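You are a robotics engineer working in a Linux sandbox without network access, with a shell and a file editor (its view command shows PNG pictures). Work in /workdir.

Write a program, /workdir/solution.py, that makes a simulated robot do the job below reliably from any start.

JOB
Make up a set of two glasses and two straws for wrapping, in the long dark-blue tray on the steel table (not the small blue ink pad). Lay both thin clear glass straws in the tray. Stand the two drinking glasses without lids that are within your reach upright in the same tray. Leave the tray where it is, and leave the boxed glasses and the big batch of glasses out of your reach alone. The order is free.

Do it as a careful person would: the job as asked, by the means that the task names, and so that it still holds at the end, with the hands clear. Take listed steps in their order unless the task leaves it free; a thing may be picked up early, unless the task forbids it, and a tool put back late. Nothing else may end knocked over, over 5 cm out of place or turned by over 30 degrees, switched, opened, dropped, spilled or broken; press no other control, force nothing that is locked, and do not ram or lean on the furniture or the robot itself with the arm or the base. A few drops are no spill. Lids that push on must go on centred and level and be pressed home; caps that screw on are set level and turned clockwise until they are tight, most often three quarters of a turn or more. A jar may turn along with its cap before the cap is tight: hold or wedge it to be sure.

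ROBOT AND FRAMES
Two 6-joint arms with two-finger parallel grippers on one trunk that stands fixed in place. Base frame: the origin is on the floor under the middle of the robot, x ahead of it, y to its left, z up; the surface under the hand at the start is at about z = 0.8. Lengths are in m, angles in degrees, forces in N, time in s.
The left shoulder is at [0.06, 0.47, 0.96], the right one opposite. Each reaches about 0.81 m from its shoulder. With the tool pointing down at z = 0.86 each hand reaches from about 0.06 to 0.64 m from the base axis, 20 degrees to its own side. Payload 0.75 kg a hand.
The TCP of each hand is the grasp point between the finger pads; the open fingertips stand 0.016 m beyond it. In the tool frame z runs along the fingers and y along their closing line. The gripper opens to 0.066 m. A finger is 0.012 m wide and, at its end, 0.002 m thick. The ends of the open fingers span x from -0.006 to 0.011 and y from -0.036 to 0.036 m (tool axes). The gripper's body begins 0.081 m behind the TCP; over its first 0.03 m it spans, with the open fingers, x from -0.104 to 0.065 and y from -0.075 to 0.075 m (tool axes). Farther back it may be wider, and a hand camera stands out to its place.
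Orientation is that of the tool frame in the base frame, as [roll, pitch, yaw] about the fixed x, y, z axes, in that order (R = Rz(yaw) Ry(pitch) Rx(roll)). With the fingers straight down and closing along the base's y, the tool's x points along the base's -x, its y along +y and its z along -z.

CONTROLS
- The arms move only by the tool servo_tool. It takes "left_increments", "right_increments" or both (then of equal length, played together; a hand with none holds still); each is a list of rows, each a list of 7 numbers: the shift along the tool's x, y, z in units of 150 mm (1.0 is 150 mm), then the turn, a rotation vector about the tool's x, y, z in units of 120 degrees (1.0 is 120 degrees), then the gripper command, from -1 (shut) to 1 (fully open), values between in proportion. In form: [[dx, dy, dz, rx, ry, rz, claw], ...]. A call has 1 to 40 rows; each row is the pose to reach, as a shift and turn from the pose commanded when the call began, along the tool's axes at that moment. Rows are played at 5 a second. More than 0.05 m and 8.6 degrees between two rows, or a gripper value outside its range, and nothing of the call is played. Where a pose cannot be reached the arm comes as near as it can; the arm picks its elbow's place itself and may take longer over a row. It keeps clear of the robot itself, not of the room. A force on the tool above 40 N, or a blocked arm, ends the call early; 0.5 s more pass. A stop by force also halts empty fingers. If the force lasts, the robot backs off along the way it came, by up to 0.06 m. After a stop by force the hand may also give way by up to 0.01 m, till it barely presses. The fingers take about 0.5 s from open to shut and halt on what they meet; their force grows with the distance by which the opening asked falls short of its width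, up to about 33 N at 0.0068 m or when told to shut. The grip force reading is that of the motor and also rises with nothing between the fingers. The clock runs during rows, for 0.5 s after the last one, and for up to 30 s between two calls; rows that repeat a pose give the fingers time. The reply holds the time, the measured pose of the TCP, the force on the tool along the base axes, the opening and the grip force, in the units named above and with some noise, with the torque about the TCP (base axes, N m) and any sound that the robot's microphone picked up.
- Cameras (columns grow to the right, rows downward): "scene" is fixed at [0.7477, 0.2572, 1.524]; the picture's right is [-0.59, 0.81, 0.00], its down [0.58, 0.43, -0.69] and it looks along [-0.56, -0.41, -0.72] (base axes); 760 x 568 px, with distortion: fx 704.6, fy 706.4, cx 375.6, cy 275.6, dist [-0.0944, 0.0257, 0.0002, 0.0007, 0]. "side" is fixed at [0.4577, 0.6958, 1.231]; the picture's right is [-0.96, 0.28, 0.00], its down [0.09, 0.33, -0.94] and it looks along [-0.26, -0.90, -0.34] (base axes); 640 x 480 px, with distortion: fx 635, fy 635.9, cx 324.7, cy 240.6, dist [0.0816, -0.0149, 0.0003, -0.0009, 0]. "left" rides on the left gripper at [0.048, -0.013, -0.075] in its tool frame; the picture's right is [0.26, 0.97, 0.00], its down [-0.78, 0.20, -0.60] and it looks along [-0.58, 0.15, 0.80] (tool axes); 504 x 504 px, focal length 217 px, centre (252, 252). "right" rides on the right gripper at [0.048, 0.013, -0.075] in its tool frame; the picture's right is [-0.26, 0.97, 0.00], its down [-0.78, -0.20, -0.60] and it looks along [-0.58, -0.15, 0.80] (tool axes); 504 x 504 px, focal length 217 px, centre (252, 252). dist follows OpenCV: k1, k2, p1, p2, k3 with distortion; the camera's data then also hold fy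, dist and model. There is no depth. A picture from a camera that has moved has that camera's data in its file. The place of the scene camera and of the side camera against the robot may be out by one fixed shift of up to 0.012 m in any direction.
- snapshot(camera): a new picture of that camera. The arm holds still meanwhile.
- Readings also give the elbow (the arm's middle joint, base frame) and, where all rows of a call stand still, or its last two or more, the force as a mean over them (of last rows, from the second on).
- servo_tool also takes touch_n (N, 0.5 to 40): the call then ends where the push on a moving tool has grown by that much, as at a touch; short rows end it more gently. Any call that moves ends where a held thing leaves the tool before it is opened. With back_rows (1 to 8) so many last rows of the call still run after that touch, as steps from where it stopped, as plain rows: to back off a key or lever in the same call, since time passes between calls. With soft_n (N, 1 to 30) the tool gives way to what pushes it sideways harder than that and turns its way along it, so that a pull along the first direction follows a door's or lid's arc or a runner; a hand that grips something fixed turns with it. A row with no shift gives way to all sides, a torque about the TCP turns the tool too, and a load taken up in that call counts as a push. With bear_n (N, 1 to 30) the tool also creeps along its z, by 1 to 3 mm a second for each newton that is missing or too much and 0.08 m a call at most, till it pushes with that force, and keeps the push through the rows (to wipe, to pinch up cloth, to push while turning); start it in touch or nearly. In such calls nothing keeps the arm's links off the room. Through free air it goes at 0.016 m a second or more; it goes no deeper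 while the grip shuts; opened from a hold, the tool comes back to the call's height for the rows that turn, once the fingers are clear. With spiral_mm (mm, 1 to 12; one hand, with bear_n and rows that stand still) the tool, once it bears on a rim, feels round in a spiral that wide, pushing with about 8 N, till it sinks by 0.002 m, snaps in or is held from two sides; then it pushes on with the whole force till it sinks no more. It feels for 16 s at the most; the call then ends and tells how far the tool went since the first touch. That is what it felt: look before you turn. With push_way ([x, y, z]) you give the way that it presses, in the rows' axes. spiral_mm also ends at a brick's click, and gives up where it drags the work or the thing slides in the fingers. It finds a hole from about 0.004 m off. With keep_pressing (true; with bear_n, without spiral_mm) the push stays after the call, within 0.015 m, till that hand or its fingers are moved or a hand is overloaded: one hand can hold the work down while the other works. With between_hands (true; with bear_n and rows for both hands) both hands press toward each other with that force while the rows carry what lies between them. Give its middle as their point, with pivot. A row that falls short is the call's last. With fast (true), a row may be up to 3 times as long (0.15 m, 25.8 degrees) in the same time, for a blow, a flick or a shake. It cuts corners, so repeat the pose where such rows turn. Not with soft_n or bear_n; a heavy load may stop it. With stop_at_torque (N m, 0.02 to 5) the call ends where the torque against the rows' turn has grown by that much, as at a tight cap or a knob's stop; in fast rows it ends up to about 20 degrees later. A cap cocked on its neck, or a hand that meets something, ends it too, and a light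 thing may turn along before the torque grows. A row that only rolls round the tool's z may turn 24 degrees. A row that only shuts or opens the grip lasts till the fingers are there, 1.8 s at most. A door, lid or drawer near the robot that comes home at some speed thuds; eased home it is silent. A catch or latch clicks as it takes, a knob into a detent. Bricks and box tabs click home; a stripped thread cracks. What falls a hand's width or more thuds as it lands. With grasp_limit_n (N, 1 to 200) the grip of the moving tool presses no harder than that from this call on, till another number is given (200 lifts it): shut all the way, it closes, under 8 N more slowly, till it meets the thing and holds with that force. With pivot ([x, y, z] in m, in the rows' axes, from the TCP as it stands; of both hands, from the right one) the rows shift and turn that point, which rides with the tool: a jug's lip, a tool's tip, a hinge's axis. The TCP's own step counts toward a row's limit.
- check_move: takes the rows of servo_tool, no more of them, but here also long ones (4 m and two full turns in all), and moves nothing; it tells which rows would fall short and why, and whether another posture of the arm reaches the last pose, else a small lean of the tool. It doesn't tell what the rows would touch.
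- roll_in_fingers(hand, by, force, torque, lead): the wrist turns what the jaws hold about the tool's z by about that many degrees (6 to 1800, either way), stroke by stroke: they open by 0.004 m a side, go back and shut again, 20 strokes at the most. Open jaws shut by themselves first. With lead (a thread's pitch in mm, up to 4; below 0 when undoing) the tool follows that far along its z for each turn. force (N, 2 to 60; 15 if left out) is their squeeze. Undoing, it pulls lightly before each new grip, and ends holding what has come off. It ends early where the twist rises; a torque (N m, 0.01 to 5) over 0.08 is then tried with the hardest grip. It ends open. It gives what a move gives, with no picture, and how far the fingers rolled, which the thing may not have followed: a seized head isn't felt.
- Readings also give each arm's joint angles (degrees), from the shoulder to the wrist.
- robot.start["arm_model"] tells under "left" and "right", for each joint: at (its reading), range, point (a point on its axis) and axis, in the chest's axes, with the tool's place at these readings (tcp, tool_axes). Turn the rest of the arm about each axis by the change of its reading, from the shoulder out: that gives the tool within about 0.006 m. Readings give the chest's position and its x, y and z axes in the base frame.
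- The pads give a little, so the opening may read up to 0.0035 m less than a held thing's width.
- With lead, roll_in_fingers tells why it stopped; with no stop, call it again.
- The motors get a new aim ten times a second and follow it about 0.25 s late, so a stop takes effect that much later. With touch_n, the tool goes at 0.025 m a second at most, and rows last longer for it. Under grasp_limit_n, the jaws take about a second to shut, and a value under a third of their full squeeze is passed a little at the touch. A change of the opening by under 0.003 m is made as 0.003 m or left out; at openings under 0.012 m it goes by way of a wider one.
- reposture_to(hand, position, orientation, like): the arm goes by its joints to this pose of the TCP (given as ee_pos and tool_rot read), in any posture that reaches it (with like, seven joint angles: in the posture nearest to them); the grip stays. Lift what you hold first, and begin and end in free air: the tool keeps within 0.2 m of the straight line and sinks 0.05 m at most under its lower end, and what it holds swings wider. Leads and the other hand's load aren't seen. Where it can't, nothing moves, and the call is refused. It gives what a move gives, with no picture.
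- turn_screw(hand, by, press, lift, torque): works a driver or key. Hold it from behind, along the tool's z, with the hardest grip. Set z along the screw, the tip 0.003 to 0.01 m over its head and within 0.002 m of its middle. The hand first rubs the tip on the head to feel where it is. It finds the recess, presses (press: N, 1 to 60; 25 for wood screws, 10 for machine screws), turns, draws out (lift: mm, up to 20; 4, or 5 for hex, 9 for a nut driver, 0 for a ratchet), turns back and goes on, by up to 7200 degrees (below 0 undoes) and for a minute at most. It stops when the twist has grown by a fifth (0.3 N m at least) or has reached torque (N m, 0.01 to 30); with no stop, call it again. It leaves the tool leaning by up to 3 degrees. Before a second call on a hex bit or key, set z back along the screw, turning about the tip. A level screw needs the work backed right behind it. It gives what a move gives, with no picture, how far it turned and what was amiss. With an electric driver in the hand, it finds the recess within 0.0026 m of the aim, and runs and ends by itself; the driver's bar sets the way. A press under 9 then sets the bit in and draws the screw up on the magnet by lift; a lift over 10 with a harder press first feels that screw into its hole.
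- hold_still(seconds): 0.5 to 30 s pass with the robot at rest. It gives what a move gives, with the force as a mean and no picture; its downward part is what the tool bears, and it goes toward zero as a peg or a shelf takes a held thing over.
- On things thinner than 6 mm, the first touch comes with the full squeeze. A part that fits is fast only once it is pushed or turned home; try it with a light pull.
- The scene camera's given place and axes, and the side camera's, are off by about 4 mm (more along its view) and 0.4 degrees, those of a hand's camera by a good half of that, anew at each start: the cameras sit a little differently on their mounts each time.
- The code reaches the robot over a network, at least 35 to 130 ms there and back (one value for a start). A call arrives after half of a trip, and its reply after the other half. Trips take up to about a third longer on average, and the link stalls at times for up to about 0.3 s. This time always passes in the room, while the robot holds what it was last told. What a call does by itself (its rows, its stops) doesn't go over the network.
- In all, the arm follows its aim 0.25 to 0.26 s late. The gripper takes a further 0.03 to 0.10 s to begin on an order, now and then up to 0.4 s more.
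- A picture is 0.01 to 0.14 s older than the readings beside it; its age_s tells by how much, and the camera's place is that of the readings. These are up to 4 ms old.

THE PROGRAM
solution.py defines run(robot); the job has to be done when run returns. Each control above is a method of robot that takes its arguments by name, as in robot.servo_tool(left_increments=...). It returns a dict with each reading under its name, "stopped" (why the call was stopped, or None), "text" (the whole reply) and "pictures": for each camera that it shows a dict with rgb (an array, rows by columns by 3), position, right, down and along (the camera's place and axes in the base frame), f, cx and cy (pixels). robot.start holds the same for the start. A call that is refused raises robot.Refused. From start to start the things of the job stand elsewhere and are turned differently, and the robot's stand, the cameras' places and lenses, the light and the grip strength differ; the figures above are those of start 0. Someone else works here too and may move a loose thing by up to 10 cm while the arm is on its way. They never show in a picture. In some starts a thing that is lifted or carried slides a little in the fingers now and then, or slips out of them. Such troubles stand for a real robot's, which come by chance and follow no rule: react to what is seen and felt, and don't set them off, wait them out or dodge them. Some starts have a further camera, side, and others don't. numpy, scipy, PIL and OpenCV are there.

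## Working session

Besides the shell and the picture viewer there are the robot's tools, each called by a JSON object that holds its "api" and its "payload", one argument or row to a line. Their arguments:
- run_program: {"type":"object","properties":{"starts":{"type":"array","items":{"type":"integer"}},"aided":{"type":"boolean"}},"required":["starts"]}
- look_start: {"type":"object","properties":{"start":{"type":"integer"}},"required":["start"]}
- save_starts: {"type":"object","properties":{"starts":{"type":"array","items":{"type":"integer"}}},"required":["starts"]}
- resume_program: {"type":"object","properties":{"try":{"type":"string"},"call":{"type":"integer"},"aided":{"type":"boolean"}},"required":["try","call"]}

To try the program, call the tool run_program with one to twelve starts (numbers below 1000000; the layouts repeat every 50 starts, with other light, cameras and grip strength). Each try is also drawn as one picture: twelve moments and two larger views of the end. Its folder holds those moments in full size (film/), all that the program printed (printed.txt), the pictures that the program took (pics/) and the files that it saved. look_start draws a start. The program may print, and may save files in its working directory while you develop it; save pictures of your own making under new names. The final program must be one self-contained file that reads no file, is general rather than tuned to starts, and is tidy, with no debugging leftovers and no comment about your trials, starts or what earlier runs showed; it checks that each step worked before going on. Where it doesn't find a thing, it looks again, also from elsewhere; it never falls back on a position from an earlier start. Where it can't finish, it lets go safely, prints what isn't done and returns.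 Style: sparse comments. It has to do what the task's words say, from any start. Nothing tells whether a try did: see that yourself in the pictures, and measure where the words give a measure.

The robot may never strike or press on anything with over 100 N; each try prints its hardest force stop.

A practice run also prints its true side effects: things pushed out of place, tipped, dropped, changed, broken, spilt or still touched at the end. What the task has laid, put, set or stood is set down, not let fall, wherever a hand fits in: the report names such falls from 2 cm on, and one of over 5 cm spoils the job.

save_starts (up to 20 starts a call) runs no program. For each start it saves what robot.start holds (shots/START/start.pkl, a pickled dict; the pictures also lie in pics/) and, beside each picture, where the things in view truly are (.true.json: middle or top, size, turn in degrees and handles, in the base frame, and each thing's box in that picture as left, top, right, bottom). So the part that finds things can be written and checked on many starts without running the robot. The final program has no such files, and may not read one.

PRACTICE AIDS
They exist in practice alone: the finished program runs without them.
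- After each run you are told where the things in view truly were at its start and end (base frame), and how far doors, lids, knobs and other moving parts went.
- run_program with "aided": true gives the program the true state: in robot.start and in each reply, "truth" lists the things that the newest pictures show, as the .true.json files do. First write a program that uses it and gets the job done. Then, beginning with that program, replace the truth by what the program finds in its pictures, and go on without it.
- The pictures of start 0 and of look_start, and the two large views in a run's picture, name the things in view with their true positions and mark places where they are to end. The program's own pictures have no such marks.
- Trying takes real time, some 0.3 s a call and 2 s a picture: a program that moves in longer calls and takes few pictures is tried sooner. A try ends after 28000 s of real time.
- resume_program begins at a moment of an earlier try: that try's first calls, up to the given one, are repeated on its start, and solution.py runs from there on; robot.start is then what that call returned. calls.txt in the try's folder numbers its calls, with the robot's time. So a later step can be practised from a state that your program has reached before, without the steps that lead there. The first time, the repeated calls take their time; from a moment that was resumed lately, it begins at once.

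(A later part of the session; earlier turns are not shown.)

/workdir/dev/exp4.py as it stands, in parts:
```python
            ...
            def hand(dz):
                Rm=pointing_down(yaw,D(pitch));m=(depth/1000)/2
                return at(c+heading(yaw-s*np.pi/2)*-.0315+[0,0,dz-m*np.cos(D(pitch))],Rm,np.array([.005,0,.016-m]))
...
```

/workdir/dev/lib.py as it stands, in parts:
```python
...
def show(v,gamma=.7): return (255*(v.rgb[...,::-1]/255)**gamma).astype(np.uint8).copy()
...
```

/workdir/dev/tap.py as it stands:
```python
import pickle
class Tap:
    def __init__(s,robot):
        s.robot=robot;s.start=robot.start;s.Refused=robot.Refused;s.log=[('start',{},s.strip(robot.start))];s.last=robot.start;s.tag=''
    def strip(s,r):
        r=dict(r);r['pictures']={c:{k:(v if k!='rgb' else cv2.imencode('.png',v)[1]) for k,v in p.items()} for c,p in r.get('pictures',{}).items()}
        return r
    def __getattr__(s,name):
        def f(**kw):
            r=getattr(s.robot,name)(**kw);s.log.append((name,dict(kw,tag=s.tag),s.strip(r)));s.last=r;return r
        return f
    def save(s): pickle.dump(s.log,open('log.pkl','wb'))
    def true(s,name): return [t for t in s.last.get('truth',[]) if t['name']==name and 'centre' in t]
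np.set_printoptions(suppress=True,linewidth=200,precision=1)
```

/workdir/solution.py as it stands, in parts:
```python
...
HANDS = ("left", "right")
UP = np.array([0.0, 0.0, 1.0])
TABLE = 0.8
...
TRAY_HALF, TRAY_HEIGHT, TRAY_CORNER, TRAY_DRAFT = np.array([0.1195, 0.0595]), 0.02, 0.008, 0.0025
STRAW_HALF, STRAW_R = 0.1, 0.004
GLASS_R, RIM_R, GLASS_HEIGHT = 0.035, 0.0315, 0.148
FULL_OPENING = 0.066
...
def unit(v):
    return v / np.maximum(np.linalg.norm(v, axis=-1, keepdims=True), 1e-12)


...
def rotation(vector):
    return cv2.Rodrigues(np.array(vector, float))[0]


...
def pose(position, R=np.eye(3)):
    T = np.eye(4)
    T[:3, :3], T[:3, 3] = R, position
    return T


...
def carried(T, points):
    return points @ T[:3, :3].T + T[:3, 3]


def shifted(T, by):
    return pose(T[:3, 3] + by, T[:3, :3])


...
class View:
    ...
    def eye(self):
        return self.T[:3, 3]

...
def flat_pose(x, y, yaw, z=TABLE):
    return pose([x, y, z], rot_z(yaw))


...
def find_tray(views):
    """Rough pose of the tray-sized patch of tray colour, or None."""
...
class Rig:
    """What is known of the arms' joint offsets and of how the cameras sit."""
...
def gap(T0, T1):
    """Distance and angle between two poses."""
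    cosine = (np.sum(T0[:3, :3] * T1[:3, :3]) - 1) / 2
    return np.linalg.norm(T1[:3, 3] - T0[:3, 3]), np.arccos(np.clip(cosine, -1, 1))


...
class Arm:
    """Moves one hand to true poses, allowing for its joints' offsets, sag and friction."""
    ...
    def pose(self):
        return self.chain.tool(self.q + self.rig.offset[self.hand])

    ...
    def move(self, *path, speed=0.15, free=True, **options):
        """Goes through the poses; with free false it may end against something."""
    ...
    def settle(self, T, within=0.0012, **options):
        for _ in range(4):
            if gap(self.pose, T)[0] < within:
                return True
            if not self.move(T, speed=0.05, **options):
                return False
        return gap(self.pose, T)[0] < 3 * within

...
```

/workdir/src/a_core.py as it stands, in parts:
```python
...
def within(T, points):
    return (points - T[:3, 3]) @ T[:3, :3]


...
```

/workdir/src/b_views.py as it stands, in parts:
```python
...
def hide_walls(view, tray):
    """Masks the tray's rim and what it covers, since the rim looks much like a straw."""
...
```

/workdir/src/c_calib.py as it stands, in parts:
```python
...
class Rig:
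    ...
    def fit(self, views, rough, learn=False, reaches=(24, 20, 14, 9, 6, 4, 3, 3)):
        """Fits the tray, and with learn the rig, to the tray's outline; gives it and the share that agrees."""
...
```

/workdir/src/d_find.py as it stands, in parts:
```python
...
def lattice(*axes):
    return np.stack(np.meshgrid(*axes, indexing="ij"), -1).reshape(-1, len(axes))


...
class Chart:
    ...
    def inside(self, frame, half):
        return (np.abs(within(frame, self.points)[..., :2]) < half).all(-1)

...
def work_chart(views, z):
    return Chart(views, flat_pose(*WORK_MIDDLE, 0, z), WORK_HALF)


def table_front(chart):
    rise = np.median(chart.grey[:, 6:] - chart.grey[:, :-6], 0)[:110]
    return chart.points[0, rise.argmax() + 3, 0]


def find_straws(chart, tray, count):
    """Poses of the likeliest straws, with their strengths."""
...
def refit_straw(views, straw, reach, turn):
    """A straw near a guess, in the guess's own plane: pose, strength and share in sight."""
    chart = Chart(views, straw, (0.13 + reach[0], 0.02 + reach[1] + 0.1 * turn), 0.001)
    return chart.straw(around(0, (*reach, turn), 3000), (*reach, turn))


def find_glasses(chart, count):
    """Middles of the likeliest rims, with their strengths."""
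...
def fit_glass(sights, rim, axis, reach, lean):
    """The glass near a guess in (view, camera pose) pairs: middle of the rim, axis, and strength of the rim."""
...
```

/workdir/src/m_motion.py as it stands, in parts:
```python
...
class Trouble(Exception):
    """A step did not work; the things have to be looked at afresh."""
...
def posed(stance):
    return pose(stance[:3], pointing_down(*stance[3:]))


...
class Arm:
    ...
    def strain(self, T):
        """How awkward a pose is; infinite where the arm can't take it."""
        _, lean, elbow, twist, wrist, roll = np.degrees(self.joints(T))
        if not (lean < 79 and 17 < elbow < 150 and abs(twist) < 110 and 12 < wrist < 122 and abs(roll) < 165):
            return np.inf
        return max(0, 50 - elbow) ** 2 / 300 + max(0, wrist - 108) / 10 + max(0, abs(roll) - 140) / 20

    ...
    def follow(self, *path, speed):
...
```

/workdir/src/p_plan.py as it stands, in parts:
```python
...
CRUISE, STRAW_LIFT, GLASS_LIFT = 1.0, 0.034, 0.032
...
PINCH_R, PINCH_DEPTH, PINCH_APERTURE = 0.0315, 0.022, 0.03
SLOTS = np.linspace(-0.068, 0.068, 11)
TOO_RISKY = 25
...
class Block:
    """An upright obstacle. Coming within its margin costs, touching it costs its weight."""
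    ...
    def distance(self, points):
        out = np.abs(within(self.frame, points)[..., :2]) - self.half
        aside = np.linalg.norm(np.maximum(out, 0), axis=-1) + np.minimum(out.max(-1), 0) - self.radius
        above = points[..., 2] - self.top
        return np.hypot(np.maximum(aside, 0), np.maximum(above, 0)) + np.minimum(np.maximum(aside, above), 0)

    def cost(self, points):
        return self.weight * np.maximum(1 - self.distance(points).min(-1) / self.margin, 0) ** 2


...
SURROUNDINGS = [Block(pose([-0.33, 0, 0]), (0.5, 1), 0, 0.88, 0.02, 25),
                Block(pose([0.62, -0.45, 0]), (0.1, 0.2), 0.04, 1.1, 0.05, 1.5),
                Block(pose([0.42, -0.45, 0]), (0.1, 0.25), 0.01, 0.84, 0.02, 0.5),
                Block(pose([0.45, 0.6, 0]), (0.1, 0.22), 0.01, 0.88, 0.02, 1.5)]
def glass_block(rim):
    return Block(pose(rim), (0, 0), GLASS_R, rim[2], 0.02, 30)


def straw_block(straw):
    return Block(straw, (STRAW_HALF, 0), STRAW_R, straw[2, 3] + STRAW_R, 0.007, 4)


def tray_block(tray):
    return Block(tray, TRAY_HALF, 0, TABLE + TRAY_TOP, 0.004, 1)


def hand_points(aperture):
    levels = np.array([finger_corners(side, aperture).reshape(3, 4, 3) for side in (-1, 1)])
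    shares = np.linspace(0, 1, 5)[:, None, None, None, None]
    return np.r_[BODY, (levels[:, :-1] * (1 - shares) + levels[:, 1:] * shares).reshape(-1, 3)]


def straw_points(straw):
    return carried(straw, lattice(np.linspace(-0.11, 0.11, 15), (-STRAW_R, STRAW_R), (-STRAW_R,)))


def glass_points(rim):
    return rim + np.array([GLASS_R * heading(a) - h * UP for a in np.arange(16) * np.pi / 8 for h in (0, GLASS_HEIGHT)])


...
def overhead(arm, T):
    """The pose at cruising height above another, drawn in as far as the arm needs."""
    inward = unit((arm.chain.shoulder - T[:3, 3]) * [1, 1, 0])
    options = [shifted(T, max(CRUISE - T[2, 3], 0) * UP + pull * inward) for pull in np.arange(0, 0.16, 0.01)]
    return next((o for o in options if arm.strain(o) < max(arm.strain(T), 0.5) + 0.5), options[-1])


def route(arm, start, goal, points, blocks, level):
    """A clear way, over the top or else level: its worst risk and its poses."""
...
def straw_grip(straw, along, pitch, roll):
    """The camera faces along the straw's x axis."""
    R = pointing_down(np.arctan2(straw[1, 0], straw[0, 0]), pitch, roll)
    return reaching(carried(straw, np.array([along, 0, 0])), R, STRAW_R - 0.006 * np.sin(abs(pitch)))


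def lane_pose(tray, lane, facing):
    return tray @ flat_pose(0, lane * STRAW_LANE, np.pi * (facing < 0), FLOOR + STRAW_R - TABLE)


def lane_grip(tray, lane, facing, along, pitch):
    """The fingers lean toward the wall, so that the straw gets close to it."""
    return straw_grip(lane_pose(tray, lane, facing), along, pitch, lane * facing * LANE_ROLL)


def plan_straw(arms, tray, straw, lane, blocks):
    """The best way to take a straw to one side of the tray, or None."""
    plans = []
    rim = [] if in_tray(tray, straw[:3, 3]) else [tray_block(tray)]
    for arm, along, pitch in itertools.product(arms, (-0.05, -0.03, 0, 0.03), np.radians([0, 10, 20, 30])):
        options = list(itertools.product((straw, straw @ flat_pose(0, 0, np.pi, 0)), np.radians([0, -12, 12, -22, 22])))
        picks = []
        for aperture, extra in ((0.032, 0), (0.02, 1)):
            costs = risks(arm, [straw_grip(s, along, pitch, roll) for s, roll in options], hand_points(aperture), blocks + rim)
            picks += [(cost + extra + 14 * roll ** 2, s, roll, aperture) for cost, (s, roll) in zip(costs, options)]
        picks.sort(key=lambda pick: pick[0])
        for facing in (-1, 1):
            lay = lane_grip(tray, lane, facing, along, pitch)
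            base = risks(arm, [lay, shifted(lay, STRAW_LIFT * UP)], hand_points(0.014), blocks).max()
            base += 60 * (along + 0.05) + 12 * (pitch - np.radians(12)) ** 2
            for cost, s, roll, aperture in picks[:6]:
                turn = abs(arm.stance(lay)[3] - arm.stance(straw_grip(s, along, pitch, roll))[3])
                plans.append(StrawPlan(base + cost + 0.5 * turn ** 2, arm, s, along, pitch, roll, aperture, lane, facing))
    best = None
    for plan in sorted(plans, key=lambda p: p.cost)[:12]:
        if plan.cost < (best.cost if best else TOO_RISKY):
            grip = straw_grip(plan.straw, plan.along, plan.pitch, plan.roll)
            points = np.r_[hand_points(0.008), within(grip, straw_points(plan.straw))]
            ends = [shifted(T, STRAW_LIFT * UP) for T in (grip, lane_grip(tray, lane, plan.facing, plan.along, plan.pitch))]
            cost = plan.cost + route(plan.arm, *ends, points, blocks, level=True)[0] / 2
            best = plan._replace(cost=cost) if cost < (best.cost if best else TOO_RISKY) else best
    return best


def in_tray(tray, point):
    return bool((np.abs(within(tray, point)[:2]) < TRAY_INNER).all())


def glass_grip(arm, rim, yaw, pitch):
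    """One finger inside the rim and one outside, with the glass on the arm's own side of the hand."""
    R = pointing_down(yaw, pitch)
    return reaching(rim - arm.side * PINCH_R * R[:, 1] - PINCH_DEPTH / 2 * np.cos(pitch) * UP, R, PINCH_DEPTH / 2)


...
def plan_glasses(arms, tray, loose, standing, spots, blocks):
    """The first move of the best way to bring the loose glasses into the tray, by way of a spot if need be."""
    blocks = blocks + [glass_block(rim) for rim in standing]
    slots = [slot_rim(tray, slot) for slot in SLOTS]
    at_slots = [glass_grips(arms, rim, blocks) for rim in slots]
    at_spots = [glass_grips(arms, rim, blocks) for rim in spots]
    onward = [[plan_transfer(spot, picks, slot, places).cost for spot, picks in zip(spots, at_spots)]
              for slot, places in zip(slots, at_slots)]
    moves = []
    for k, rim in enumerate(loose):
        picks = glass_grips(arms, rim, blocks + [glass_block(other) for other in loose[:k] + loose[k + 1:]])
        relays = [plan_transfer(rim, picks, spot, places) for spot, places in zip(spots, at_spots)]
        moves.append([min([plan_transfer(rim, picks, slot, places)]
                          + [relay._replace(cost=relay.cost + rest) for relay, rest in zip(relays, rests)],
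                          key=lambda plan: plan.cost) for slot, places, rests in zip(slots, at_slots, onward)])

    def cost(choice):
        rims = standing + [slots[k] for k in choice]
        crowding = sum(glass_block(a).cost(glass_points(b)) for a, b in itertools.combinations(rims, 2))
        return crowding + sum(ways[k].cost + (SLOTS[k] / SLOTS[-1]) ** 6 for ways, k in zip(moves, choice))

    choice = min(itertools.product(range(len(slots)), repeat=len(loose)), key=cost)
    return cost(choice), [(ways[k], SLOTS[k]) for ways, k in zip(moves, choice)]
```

```bash
cd /workdir/src; python - <<'E'
s=open('p_plan.py').read()
s=s.replace('''def tray_block(tray):
    return Block(tray, TRAY_HALF, 0, TABLE + TRAY_TOP, 0.004, 1)
''','''def wall_blocks(tray):
    return [Block(tray @ pose(np.r_[way * (TRAY_HALF - 0.003), 0]), np.abs(way[::-1]) * TRAY_HALF, 0.003,
                  TABLE + TRAY_TOP, 0.004, 1) for way in np.r_[np.eye(2), -np.eye(2)]]
''')
s=s.replace('''    rim = [] if in_tray(tray, straw[:3, 3]) else [tray_block(tray)]
''','''    walls = wall_blocks(tray)
''').replace('blocks + rim)','blocks + walls)')
s=s.replace('''def in_tray(tray, point):
    return bool((np.abs(within(tray, point)[:2]) < TRAY_INNER).all())
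''','''def beyond_tray(tray, point):
    """How far a point is outside the tray's inner wall; below zero inside."""
    return (np.abs(within(tray, point)[..., :2]) - TRAY_INNER).max(-1)
''')
s=s.replace('''    return cost(choice), [(ways[k], SLOTS[k]) for ways, k in zip(moves, choice)]
''','''    plans = [ways[k] for ways, k in zip(moves, choice) if ways[k].cost < TOO_RISKY]
    return max(plans, key=lambda plan: plan.spot[0], default=None) if cost(choice) < 2 * TOO_RISKY else None
''')
open('p_plan.py','w').write(s)
E
cat > r_job.py <<'E'
# ---------------------------------------------------------------- the job

# Places of the left hand (x, y, z, yaw, pitch, roll) that show the table from many sides; mirrored for the right.
PARK = (0.24, 0.42, 1.1, -35, 0, 0)
SURVEY = ((0.23, 0.26, 1.04, -100, 15, 30), (0.36, 0.13, 1.05, -150, -10, -5), (0.29, 0.18, 1.03, -90, -25, 15),
          (0.21, 0.21, 1.03, -90, -20, 30), (0.34, 0.0, 1.03, -30, 25, 20), (0.36, 0.09, 1.03, 60, -25, -15),
          (0.23, 0.08, 1.05, 70, -20, -25), (0.33, 0.15, 1.03, -20, 0, -30))
STRAW_SEEN, GLASS_SEEN, TRAY_SEEN = 0.22, 0.24, 0.3
ROUNDS = 8


def mirrored(arm, place):
    x, y, z, yaw, pitch, roll = place
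    return posed(np.r_[x, arm.side * y, z, np.radians([arm.side * yaw, pitch, arm.side * roll])])


def tilt(axis):
    return np.arccos(np.clip(axis[2], -1, 1))


def without(things, one):
    return [thing for thing in things if not np.allclose(thing[..., -1][:3] if thing.ndim > 1 else thing,
                                                         one[..., -1][:3] if one.ndim > 1 else one)]


class Job:
    def __init__(self, robot):
        self.robot, self.rig = robot, Rig(robot.start)
        self.arms = [Arm(robot, self.rig, hand) for hand in HANDS]
        self.random = np.random.default_rng(0)
        self.tray, self.table = None, None
        self.straws, self.lanes, self.glasses, self.standing = [], {}, [], []

    # Looking

    def look(self, camera):
        reply = self.robot.snapshot(camera=camera)
        opening = {arm.hand: arm.opening for arm in self.arms}.get(camera)
        return self.rig.view(camera, reply["pictures"][camera], opening)

    def tour(self, vary):
        for arm in self.arms:
            self.park(arm)
        views = [self.look(camera) for camera in self.robot.start["pictures"] if camera not in HANDS]
        for arm in self.arms:
            arm.aperture = FULL_OPENING
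            for place in SURVEY:
                changes = self.random.uniform(-1, 1, (8, 6)) * [0.03, 0.04, 0, 15, 5, 5] * vary
                options = [mirrored(arm, place + change) for change in changes]
                arm.move(next((T for T in options if arm.strain(T) < 1), mirrored(arm, place)), speed=0.2)
                views.append(self.look(arm.hand))
            self.park(arm)
        return views

    def survey(self, vary):
        """Finds the tray and sorts the straws and glasses into those in their places and the others."""
        views = self.tour(vary)
        rough = find_tray(views)
        if rough is None:
            raise Trouble("the tray was not found")
        if self.tray is not None and rough[:3, 0] @ self.tray[:3, 0] < 0:
            rough = rough @ flat_pose(0, 0, np.pi, 0)
        for learn in (False, True)[self.tray is None:]:
            tray, share = self.rig.fit(views, rough, learn)
            if share > 0.5:
                break
        if share < TRAY_SEEN:
            raise Trouble("the tray was not seen clearly")
        self.tray = tray
        rims = [rim for rim, strength in find_glasses(work_chart(views, TABLE + GLASS_HEIGHT + 0.001), 2)
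                if strength > GLASS_SEEN]
        self.standing = [rim for rim in rims if beyond_tray(tray, rim) < 0.005 - GLASS_R]
        self.glasses = [rim for rim in rims if beyond_tray(tray, rim) >= 0.005 - GLASS_R]
        for view in views:
            hide_walls(view, tray)
        self.table = work_chart(views, TABLE + STRAW_R)
        seen = [straw for straw, strength in find_straws(self.table, tray, 2) if strength > STRAW_SEEN]
        lanes = {self.lane_of(straw): straw for straw in seen if self.lane_of(straw)}
        self.straws = [straw for straw in seen if not self.lane_of(straw)]
        self.lanes = {**self.lanes, **lanes} if len({*self.lanes, *lanes}) + len(self.straws) <= 2 else lanes

    def lane_of(self, straw):
        """The side of the tray that a straw lies along, else 0."""
        ends = within(self.tray, carried(straw, np.array([[-STRAW_HALF, 0, 0], [STRAW_HALF, 0, 0]])))
        lane = int(np.sign(ends[:, 1].sum()))
        return lane * bool((np.abs(ends[:, :2] * [1, lane] - [0, 0.047]) < [0.13, 0.011]).all())

    def tray_from(self, view):
        """The tray as this one picture shows it, which takes out what error is left in the arm."""
        tray, share = self.rig.fit([view], self.tray, reaches=(14, 9, 6, 4, 3))
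        seen_from = view.T
        self.rig.place(view)
        tray = view.T @ np.linalg.inv(seen_from) @ tray
        if share < TRAY_SEEN or gap(tray, self.tray)[0] > 0.015:
            raise Trouble("the tray is not where it was")
        return flat_pose(*tray[:2, 3], np.arctan2(tray[1, 0], tray[0, 0]))

    # Going about

    def blocks(self, but=None):
        def others(things):
            return things if but is None else [t for t in things if t.shape != but.shape or not np.allclose(t[:3, 3] if t.ndim > 1 else t, but[:3, 3] if t.ndim > 1 else but)]
        return (SURROUNDINGS + [glass_block(rim) for rim in others(self.glasses + self.standing)]
                + [straw_block(straw) for straw in others(self.straws)])

    def travel(self, arm, goal, blocks, load=None, speed=0.18):
        points = hand_points(arm.aperture) if load is None else np.r_[hand_points(arm.opening), load]
        worst, path = route(arm, arm.pose, goal, points, blocks, level=load is not None)
        if worst > TOO_RISKY:
            raise Trouble(f"the {arm.hand} arm has no clear way")
        arm.move(*path, speed=speed)

    def park(self, arm):
        goal = mirrored(arm, PARK)
        if gap(arm.pose, goal)[0] > 0.03:
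            if self.tray is None:
                arm.move(overhead(arm, arm.pose), goal, speed=0.2)
            else:
                arm.move(*route(arm, arm.pose, goal, hand_points(arm.aperture), self.blocks(), level=False)[1])

    def approach(self, arm, goal, aperture):
        for other in self.arms:
            if other is not arm:
                self.park(other)
        if arm.pose[2, 3] < CRUISE - 0.05:
            arm.move(route(arm, arm.pose, goal, hand_points(arm.aperture), self.blocks(), level=False)[1][0])
        arm.aperture = aperture
        self.travel(arm, goal, self.blocks() + wall_blocks(self.tray))

    def check_hold(self, arm, least, most):
        if not least < arm.opening < most:
            raise Trouble(f"the {arm.hand} hand does not hold what it should")

    # Straws

    def next_straw(self):
        free = [lane for lane in (-1, 1) if lane not in self.lanes]
        plans = [[plan_straw(self.arms, self.tray, straw, lane, self.blocks(straw)) for lane in free]
                 for straw in self.straws]
        pairings = [[plans[k][lane] for k, lane in enumerate(order)]
                    for order in itertools.permutations(range(len(free)), len(plans))]
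        best = min(pairings, key=lambda pairing: sum(plan.cost if plan else 2 * TOO_RISKY for plan in pairing))
        return min(filter(None, best), key=lambda plan: plan.cost, default=None)

    def lay_straw(self, plan):
        arm, blocks, form = plan.arm, self.blocks(plan.straw), (plan.along, plan.pitch, plan.roll)
        self.approach(arm, shifted(straw_grip(plan.straw, *form), 0.024 * UP), plan.aperture)
        straw = self.confirm_straw(arm, plan.straw)
        grip = straw_grip(straw, *form)
        arm.settle(shifted(grip, 0.024 * UP))
        arm.move(shifted(grip, 0.008 * UP), speed=0.05)
        arm.follow(shifted(grip, -(0.004 + 0.005 * abs(plan.roll)) * UP), speed=0.03)
        arm.load = grip
        arm.grip(0, 6, grasp_limit_n=15)
        self.check_hold(arm, 0.003, 0.011)
        self.straws = without(self.straws, plan.straw)
        arm.move(shifted(grip, STRAW_LIFT * UP), speed=0.06)
        self.check_hold(arm, 0.003, 0.011)
        self.look(arm.hand)

        lay = lane_grip(self.tray, plan.lane, plan.facing, plan.along, plan.pitch)
        self.travel(arm, shifted(lay, STRAW_LIFT * UP), blocks, within(grip, straw_points(straw)), speed=0.1)
        self.check_hold(arm, 0.003, 0.011)
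        view = self.look(arm.hand)
        tray = self.tray_from(view)
        along = self.held_along(view, plan)
        lay = lane_grip(tray, plan.lane, plan.facing, along, plan.pitch)
        arm.settle(shifted(lay, STRAW_LIFT * UP))
        arm.move(shifted(lay, 0.01 * UP), speed=0.05)
        arm.settle(shifted(lay, 0.01 * UP))
        self.look(arm.hand)
        arm.follow(shifted(lay, -0.002 * UP), speed=0.03)
        arm.grip(0.014)
        arm.load = None
        arm.move(shifted(lay, 0.045 * UP), speed=0.06)
        self.lanes[plan.lane] = self.confirm_laid(arm, lane_pose(tray, plan.lane, plan.facing))

    def confirm_straw(self, arm, straw):
        view = self.look(arm.hand)
        hide_walls(view, self.tray)
        found, strength, share = refit_straw([view], straw, (0.03, 0.01), 0.08)
        if strength < 0.15:
            raise Trouble("the straw is not where it was")
        return found

    def held_along(self, view, plan):
        return plan.along

    def confirm_laid(self, arm, straw):
        self.look(arm.hand)
        return straw

    # Glasses

    def free_spots(self):
        """Places for a glass on the bare table between the arms."""
        spots = lattice(np.arange(table_front(self.table) + 0.06, 0.43, 0.03), np.arange(-0.12, 0.15, 0.03),
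                        [TABLE + GLASS_HEIGHT])
        return [spot for spot in spots if beyond_tray(self.tray, spot) > GLASS_R + 0.025
                and all(block.distance(spot * [1, 1, 0]) > GLASS_R + 0.02 for block in self.blocks())]

    def move_glass(self, plan):
        arm, blocks = plan.arm, self.blocks(plan.rim)
        hover = (PINCH_DEPTH + 0.014) * UP
        self.approach(arm, shifted(glass_grip(arm, plan.rim, plan.yaw, plan.pitch), hover), PINCH_APERTURE)
        rim = self.confirm_glass(arm, plan.rim)[0]
        grip = glass_grip(arm, rim, plan.yaw, plan.pitch)
        arm.settle(shifted(grip, hover))
        arm.move(grip, speed=0.05)
        arm.settle(grip)
        arm.load = grip
        arm.grip(0, 6, grasp_limit_n=200)
        self.check_hold(arm, 0.0012, 0.012)
        self.glasses, self.standing = without(self.glasses, plan.rim), without(self.standing, plan.rim)
        arm.move(shifted(grip, GLASS_LIFT * UP), speed=0.05)
        self.check_hold(arm, 0.0012, 0.012)
        held = self.held_glass(self.look(arm.hand), np.linalg.inv(grip) @ pose(rim))

        def holding(spot, height):
            T = glass_grip(arm, spot, plan.spot_yaw, plan.pitch)
            axis = T[:3, :3] @ held[:3, 2]
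            R = rotation(unit(np.cross(axis, UP)) * tilt(axis)) @ T[:3, :3]
            return pose(spot + height * UP - R @ held[:3, 3], R)

        spot = plan.spot
        self.travel(arm, holding(spot, GLASS_LIFT), blocks + wall_blocks(self.tray),
                    carried(held, glass_points(np.zeros(3))), speed=0.1)
        for height in (GLASS_LIFT, 0.012):
            self.check_hold(arm, 0.0012, 0.012)
            view = self.look(arm.hand)
            held = self.held_glass(view, held)
            if beyond_tray(self.tray, plan.spot) < 0:
                spot = carried(self.tray_from(view), within(self.tray, plan.spot))
            arm.settle(holding(spot, height))
            if height > 0.02:
                arm.move(holding(spot, 0.012), speed=0.04)
        arm.follow(holding(spot, -0.004), speed=0.03)
        arm.grip(0.026)
        arm.load = None
        arm.move(shifted(arm.pose, hover + 0.004 * UP), speed=0.05)
        rim, axis = self.confirm_glass(arm, spot)
        (self.standing if beyond_tray(self.tray, rim) < 0 else self.glasses).append(rim)

    def confirm_glass(self, arm, rim):
        view = self.look(arm.hand)
        found, axis, strength = fit_glass([(view, view.T)], rim, UP, (0.012, 0.012, 0.004), 0.05)
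        if strength < 0.15:
            raise Trouble("the glass is not where it should be")
        return np.r_[found[:2], rim[2]], axis

    def held_glass(self, view, guess):
        """The pose of the glass's rim in the hand."""
        rim, axis, strength = fit_glass([(view, view.T)], *(view.tool @ guess)[:3, [3, 2]].T, (0.012, 0.012, 0.025), 0.2)
        if strength < 0.15:
            raise Trouble("the glass was not seen in the hand")
        return np.linalg.inv(view.tool) @ pose(rim, rotation(unit(np.cross(UP, axis)) * tilt(axis)))

    # The whole

    def let_go(self, arm):
        """Sets down what the hand still holds where it was taken, and lifts the hand clear."""
        if arm.load is None:
            return
        home, arm.load = arm.load, None
        if arm.opening > 0.0012:
            height = max(arm.pose[2, 3] - home[2, 3], 0) * UP
            if gap(arm.pose, shifted(home, height))[0] > 0.01:
                arm.follow(shifted(arm.pose, 0.04 * UP - height), shifted(home, 0.04 * UP), speed=0.08)
            arm.follow(shifted(home, -0.002 * UP), speed=0.03)
        arm.grip(0.024)
        arm.follow(shifted(arm.pose, 0.045 * UP), speed=0.05)

    def work(self):
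        while self.straws:
            plan = self.next_straw()
            if plan is None:
                raise Trouble("a straw can't be reached")
            self.lay_straw(plan)
        while self.glasses:
            plan = plan_glasses(self.arms, self.tray, self.glasses, self.standing, self.free_spots(), SURROUNDINGS)
            if plan is None:
                raise Trouble("a glass can't be reached")
            self.move_glass(plan)

    def run(self):
        for attempt in range(ROUNDS):
            try:
                self.survey(vary=attempt > 0)
                if len(self.lanes) == len(self.standing) == 2:
                    return
                if attempt > 1 or len(self.straws) + len(self.lanes) == len(self.glasses + self.standing) == 2:
                    self.work()
            except Trouble as trouble:
                print(f"Looking afresh: {trouble}.")
                for arm in self.arms:
                    self.let_go(arm)
        print(f"Not done: {2 - len(self.lanes)} straws and {2 - len(self.standing)} glasses are not in the tray.")


def run(robot):
    Job(robot).run()
E
cd ../dev; cat > probe.py <<'E'
np.set_printoptions(suppress=True,linewidth=200,precision=1)
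import sys,traceback
ROUNDS=3
EV=[]
def _spy(owner,name,show=None):
    f=owner[name] if isinstance(owner,dict) else getattr(owner,name)
    def g(*a,**k):
        TAP.tag=name if not isinstance(owner,dict) else TAP.tag
        out=f(*a,**k)
        if show:EV.append((name,len(TAP.log)-1,show(a,k,out)))
        return out
    if isinstance(owner,dict):owner[name]=g
    else:setattr(owner,name,g)
def _plain(p):return p and {k:(v.hand if k=='arm' else v) for k,v in p._asdict().items()}
G_=globals()
_spy(G_,'fit_glass',lambda a,k,o:(a[1:],o));_spy(G_,'refit_straw',lambda a,k,o:(a[1:],o))
_spy(G_,'find_straws',lambda a,k,o:o);_spy(G_,'find_glasses',lambda a,k,o:o);_spy(G_,'plan_glasses',lambda a,k,o:_plain(o))
_spy(Job,'next_straw',lambda a,k,o:_plain(o));_spy(Job,'tray_from',lambda a,k,o:o)
_fit=Rig.fit
def _f(s,views,rough,learn=False,**k):
    o=_fit(s,views,rough,learn,**k);EV.append(('fit',len(TAP.log)-1,(len(views),learn,o,dict(s.offset),dict(s.slip))));return o
Rig.fit=_f
for n in('survey','lay_straw','move_glass','confirm_straw','held_along','confirm_laid','confirm_glass','held_glass','let_go'):
    if hasattr(Job,n):_spy(Job,n)
_T=Trouble.__init__
def _ti(s,*a):_T(s,*a);EV.append(('trouble',len(TAP.log)-1,a[0]))
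Trouble.__init__=_ti
def run(robot):
    global TAP
    TAP=Tap(robot)
    try:Job(TAP).run()
    finally:TAP.save();pickle.dump(EV,open('ev.pkl','wb'))
E
cat > build.sh <<'E'
cd /workdir/dev
if [ "$1" = final ]; then cat ../src/[a-y]_*.py > ../solution.py; else cat ../src/[a-y]_*.py tap.py probe.py $1 > ../solution.py; fi
python -m py_compile ../solution.py && wc -l ../solution.py
E
for f in ../src/*.py; do python - "$f" <<'E'
import sys
s=open(sys.argv[1]).read().rstrip('\n');open(sys.argv[1],'w').write(s+('\n' if 'r_job' in sys.argv[1] else '\n\n\n'))
E
done; sh build.sh
```

```text
1310 ../solution.py
```

{"api": "run_program", "payload": {
  "starts": [22,1],
  "aided": true
}}

```text
start 22: the program ran to its end; ended at 291 s after 155 calls; force stops 0; side effects: none; picture: runs/009_start22/film.png
truly, at the start (base frame, m): glass straw middle [0.275, -0.021, 0.804], turned -91.0 degrees; straw tray top [0.42, 0.03, 0.803], turned -90.0 degrees; glass straw middle [0.331, 0.005, 0.804], turned -93.0 degrees; drinking glass middle [0.255, 0.229, 0.874], turned -171.0 degrees; drinking glass middle [0.327, -0.184, 0.874], turned -166.0 degrees; straw tray middle [0.42, 0.03, 0.811], turned -90.0 degrees; ink pad middle [0.39, 0.33, 0.808], turned -90.0 degrees; kitchen scale tare button middle [0.514, 0.305, 0.819], slid to -0.0 (shut 0.0, open 0.002); sponge middle [0.33, -0.28, 0.816]; spray bottle trigger middle [0.487, -0.335, 1.025], turned to -0.0 degrees (shut 0.0, open 20.0); spray bottle middle [0.5, -0.3, 0.935], turned 70.0 degrees; rubber stamp middle [0.4, 0.46, 0.837], turned -85.0 degrees; kitchen scale middle [0.6, 0.36, 0.809], turned -90.0 degrees
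truly, at the end (base frame, m): glass straw middle [0.376, 0.029, 0.808], turned -90.0 degrees; straw tray top [0.421, 0.029, 0.803], turned -90.0 degrees; glass straw middle [0.331, 0.006, 0.804], turned -93.0 degrees; drinking glass middle [0.255, 0.229, 0.874], turned -171.0 degrees; drinking glass middle [0.327, -0.184, 0.874], turned -166.0 degrees; straw tray middle [0.421, 0.029, 0.811], turned -90.0 degrees; rubber stamp middle [0.4, 0.46, 0.837], turned -85.0 degrees; ink pad middle [0.39, 0.33, 0.808], turned -90.0 degrees; sponge middle [0.33, -0.28, 0.816]; spray bottle trigger middle [0.487, -0.335, 1.025], turned to -0.0 degrees (shut 0.0, open 20.0); spray bottle middle [0.5, -0.3, 0.935], turned 70.0 degrees; packing slip middle [0.31, 0.6, 0.8], its own corners [[0.277, 0.655, 0.8], [0.27, 0.55, 0.8], [0.343, 0.545, 0.8], [0.351, 0.65, 0.8]], 100% lying open; long sample box flap middle [0.712, -0.175, 0.998], turned to 150.1 degrees (shut 0.0, open 190.0); reject tray middle [0.655, -0.145, 0.815], turned -90.0 degrees; black plastic lid middle [0.598, 0.512, 0.882], turned 54.0 degrees; black plastic lid middle [0.599, 0.512, 0.849], turned -133.0 degrees
truly, parts that move: kitchen scale tare button slides from 0 (shut) to 2 (open) mm: -0 at the start, -0 to -0 on the way, -0 at the end; spray bottle trigger turns from 0 (shut) to 20 (open) degrees: -0 at the start, -0 to -0 on the way, -0 at the end; long sample box flap turns from 0 (shut) to 190 (open) degrees: 150.1 at the start, 150.1 to 150.1 on the way, 150.1 at the end
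Looking afresh: the left arm was stopped: stopped in row 6 (left hand): the held thing left the tool; the commanded pose is now the measured one.
Looking afresh: the tray is not where it was.
Looking afresh: the right arm is held up.
Not done: 1 straws and 2 glasses are not in the tray.

start 1: the program ran to its end; ended at 353 s after 192 calls; force stops 0; side effects: none; picture: runs/009_start1/film.png
truly, at the start (base frame, m): glass straw middle [0.3, 0.03, 0.804], turned -90.0 degrees; straw tray top [0.47, 0.03, 0.803], turned -90.0 degrees; glass straw middle [0.338, 0.061, 0.804], turned 87.0 degrees; drinking glass middle [0.414, 0.205, 0.874], turned -91.0 degrees; drinking glass middle [0.301, -0.144, 0.874], turned 7.0 degrees; sponge middle [0.38, -0.28, 0.816]; straw tray middle [0.47, 0.03, 0.811], turned -90.0 degrees; spray bottle trigger middle [0.537, -0.335, 1.025], turned to -0.0 degrees (shut 0.0, open 20.0); ink pad middle [0.44, 0.33, 0.808], turned -90.0 degrees; spray bottle middle [0.55, -0.3, 0.935], turned 70.0 degrees; kitchen scale tare button middle [0.564, 0.305, 0.819], slid to -0.0 (shut 0.0, open 0.002); rubber stamp middle [0.45, 0.46, 0.837], turned -85.0 degrees
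truly, at the end (base frame, m): glass straw middle [0.506, 0.03, 0.808], turned -91.0 degrees; straw tray top [0.471, 0.032, 0.803], turned -90.0 degrees; glass straw middle [0.446, 0.04, 0.808], turned 90.0 degrees; drinking glass middle [0.414, 0.205, 0.874], turned -91.0 degrees; drinking glass middle [0.301, -0.144, 0.874], turned 7.0 degrees; straw tray middle [0.471, 0.032, 0.811], turned -90.0 degrees; sponge middle [0.38, -0.28, 0.816]; reject tray middle [0.705, -0.145, 0.815], turned -90.0 degrees; spray bottle middle [0.55, -0.3, 0.935], turned 70.0 degrees; kitchen scale tare button middle [0.564, 0.305, 0.819], slid to -0.0 (shut 0.0, open 0.002); ink pad middle [0.44, 0.33, 0.808], turned -90.0 degrees; rubber stamp middle [0.45, 0.46, 0.837], turned -85.0 degrees; packing slip middle [0.36, 0.6, 0.8], its own corners [[0.327, 0.655, 0.8], [0.32, 0.55, 0.8], [0.393, 0.545, 0.8], [0.401, 0.65, 0.8]], 100% lying open; spray bottle trigger middle [0.537, -0.335, 1.025], turned to -0.0 degrees (shut 0.0, open 20.0); long sample box flap middle [0.762, -0.175, 0.998], turned to 150.1 degrees (shut 0.0, open 190.0); kitchen scale middle [0.65, 0.36, 0.809], turned -90.0 degrees
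truly, parts that move: spray bottle trigger turns from 0 (shut) to 20 (open) degrees: -0 at the start, -0 to -0 on the way, -0 at the end; kitchen scale tare button slides from 0 (shut) to 2 (open) mm: -0 at the start, -0 to -0 on the way, -0 at the end; long sample box flap turns from 0 (shut) to 190 (open) degrees: 150.1 at the start, 150.1 to 150.1 on the way, 150.1 at the end
Looking afresh: the tray is not where it was.
Looking afresh: the straw is not where it was.
Looking afresh: the tray is not where it was.
Not done: 1 straws and 2 glasses are not in the tray.
```

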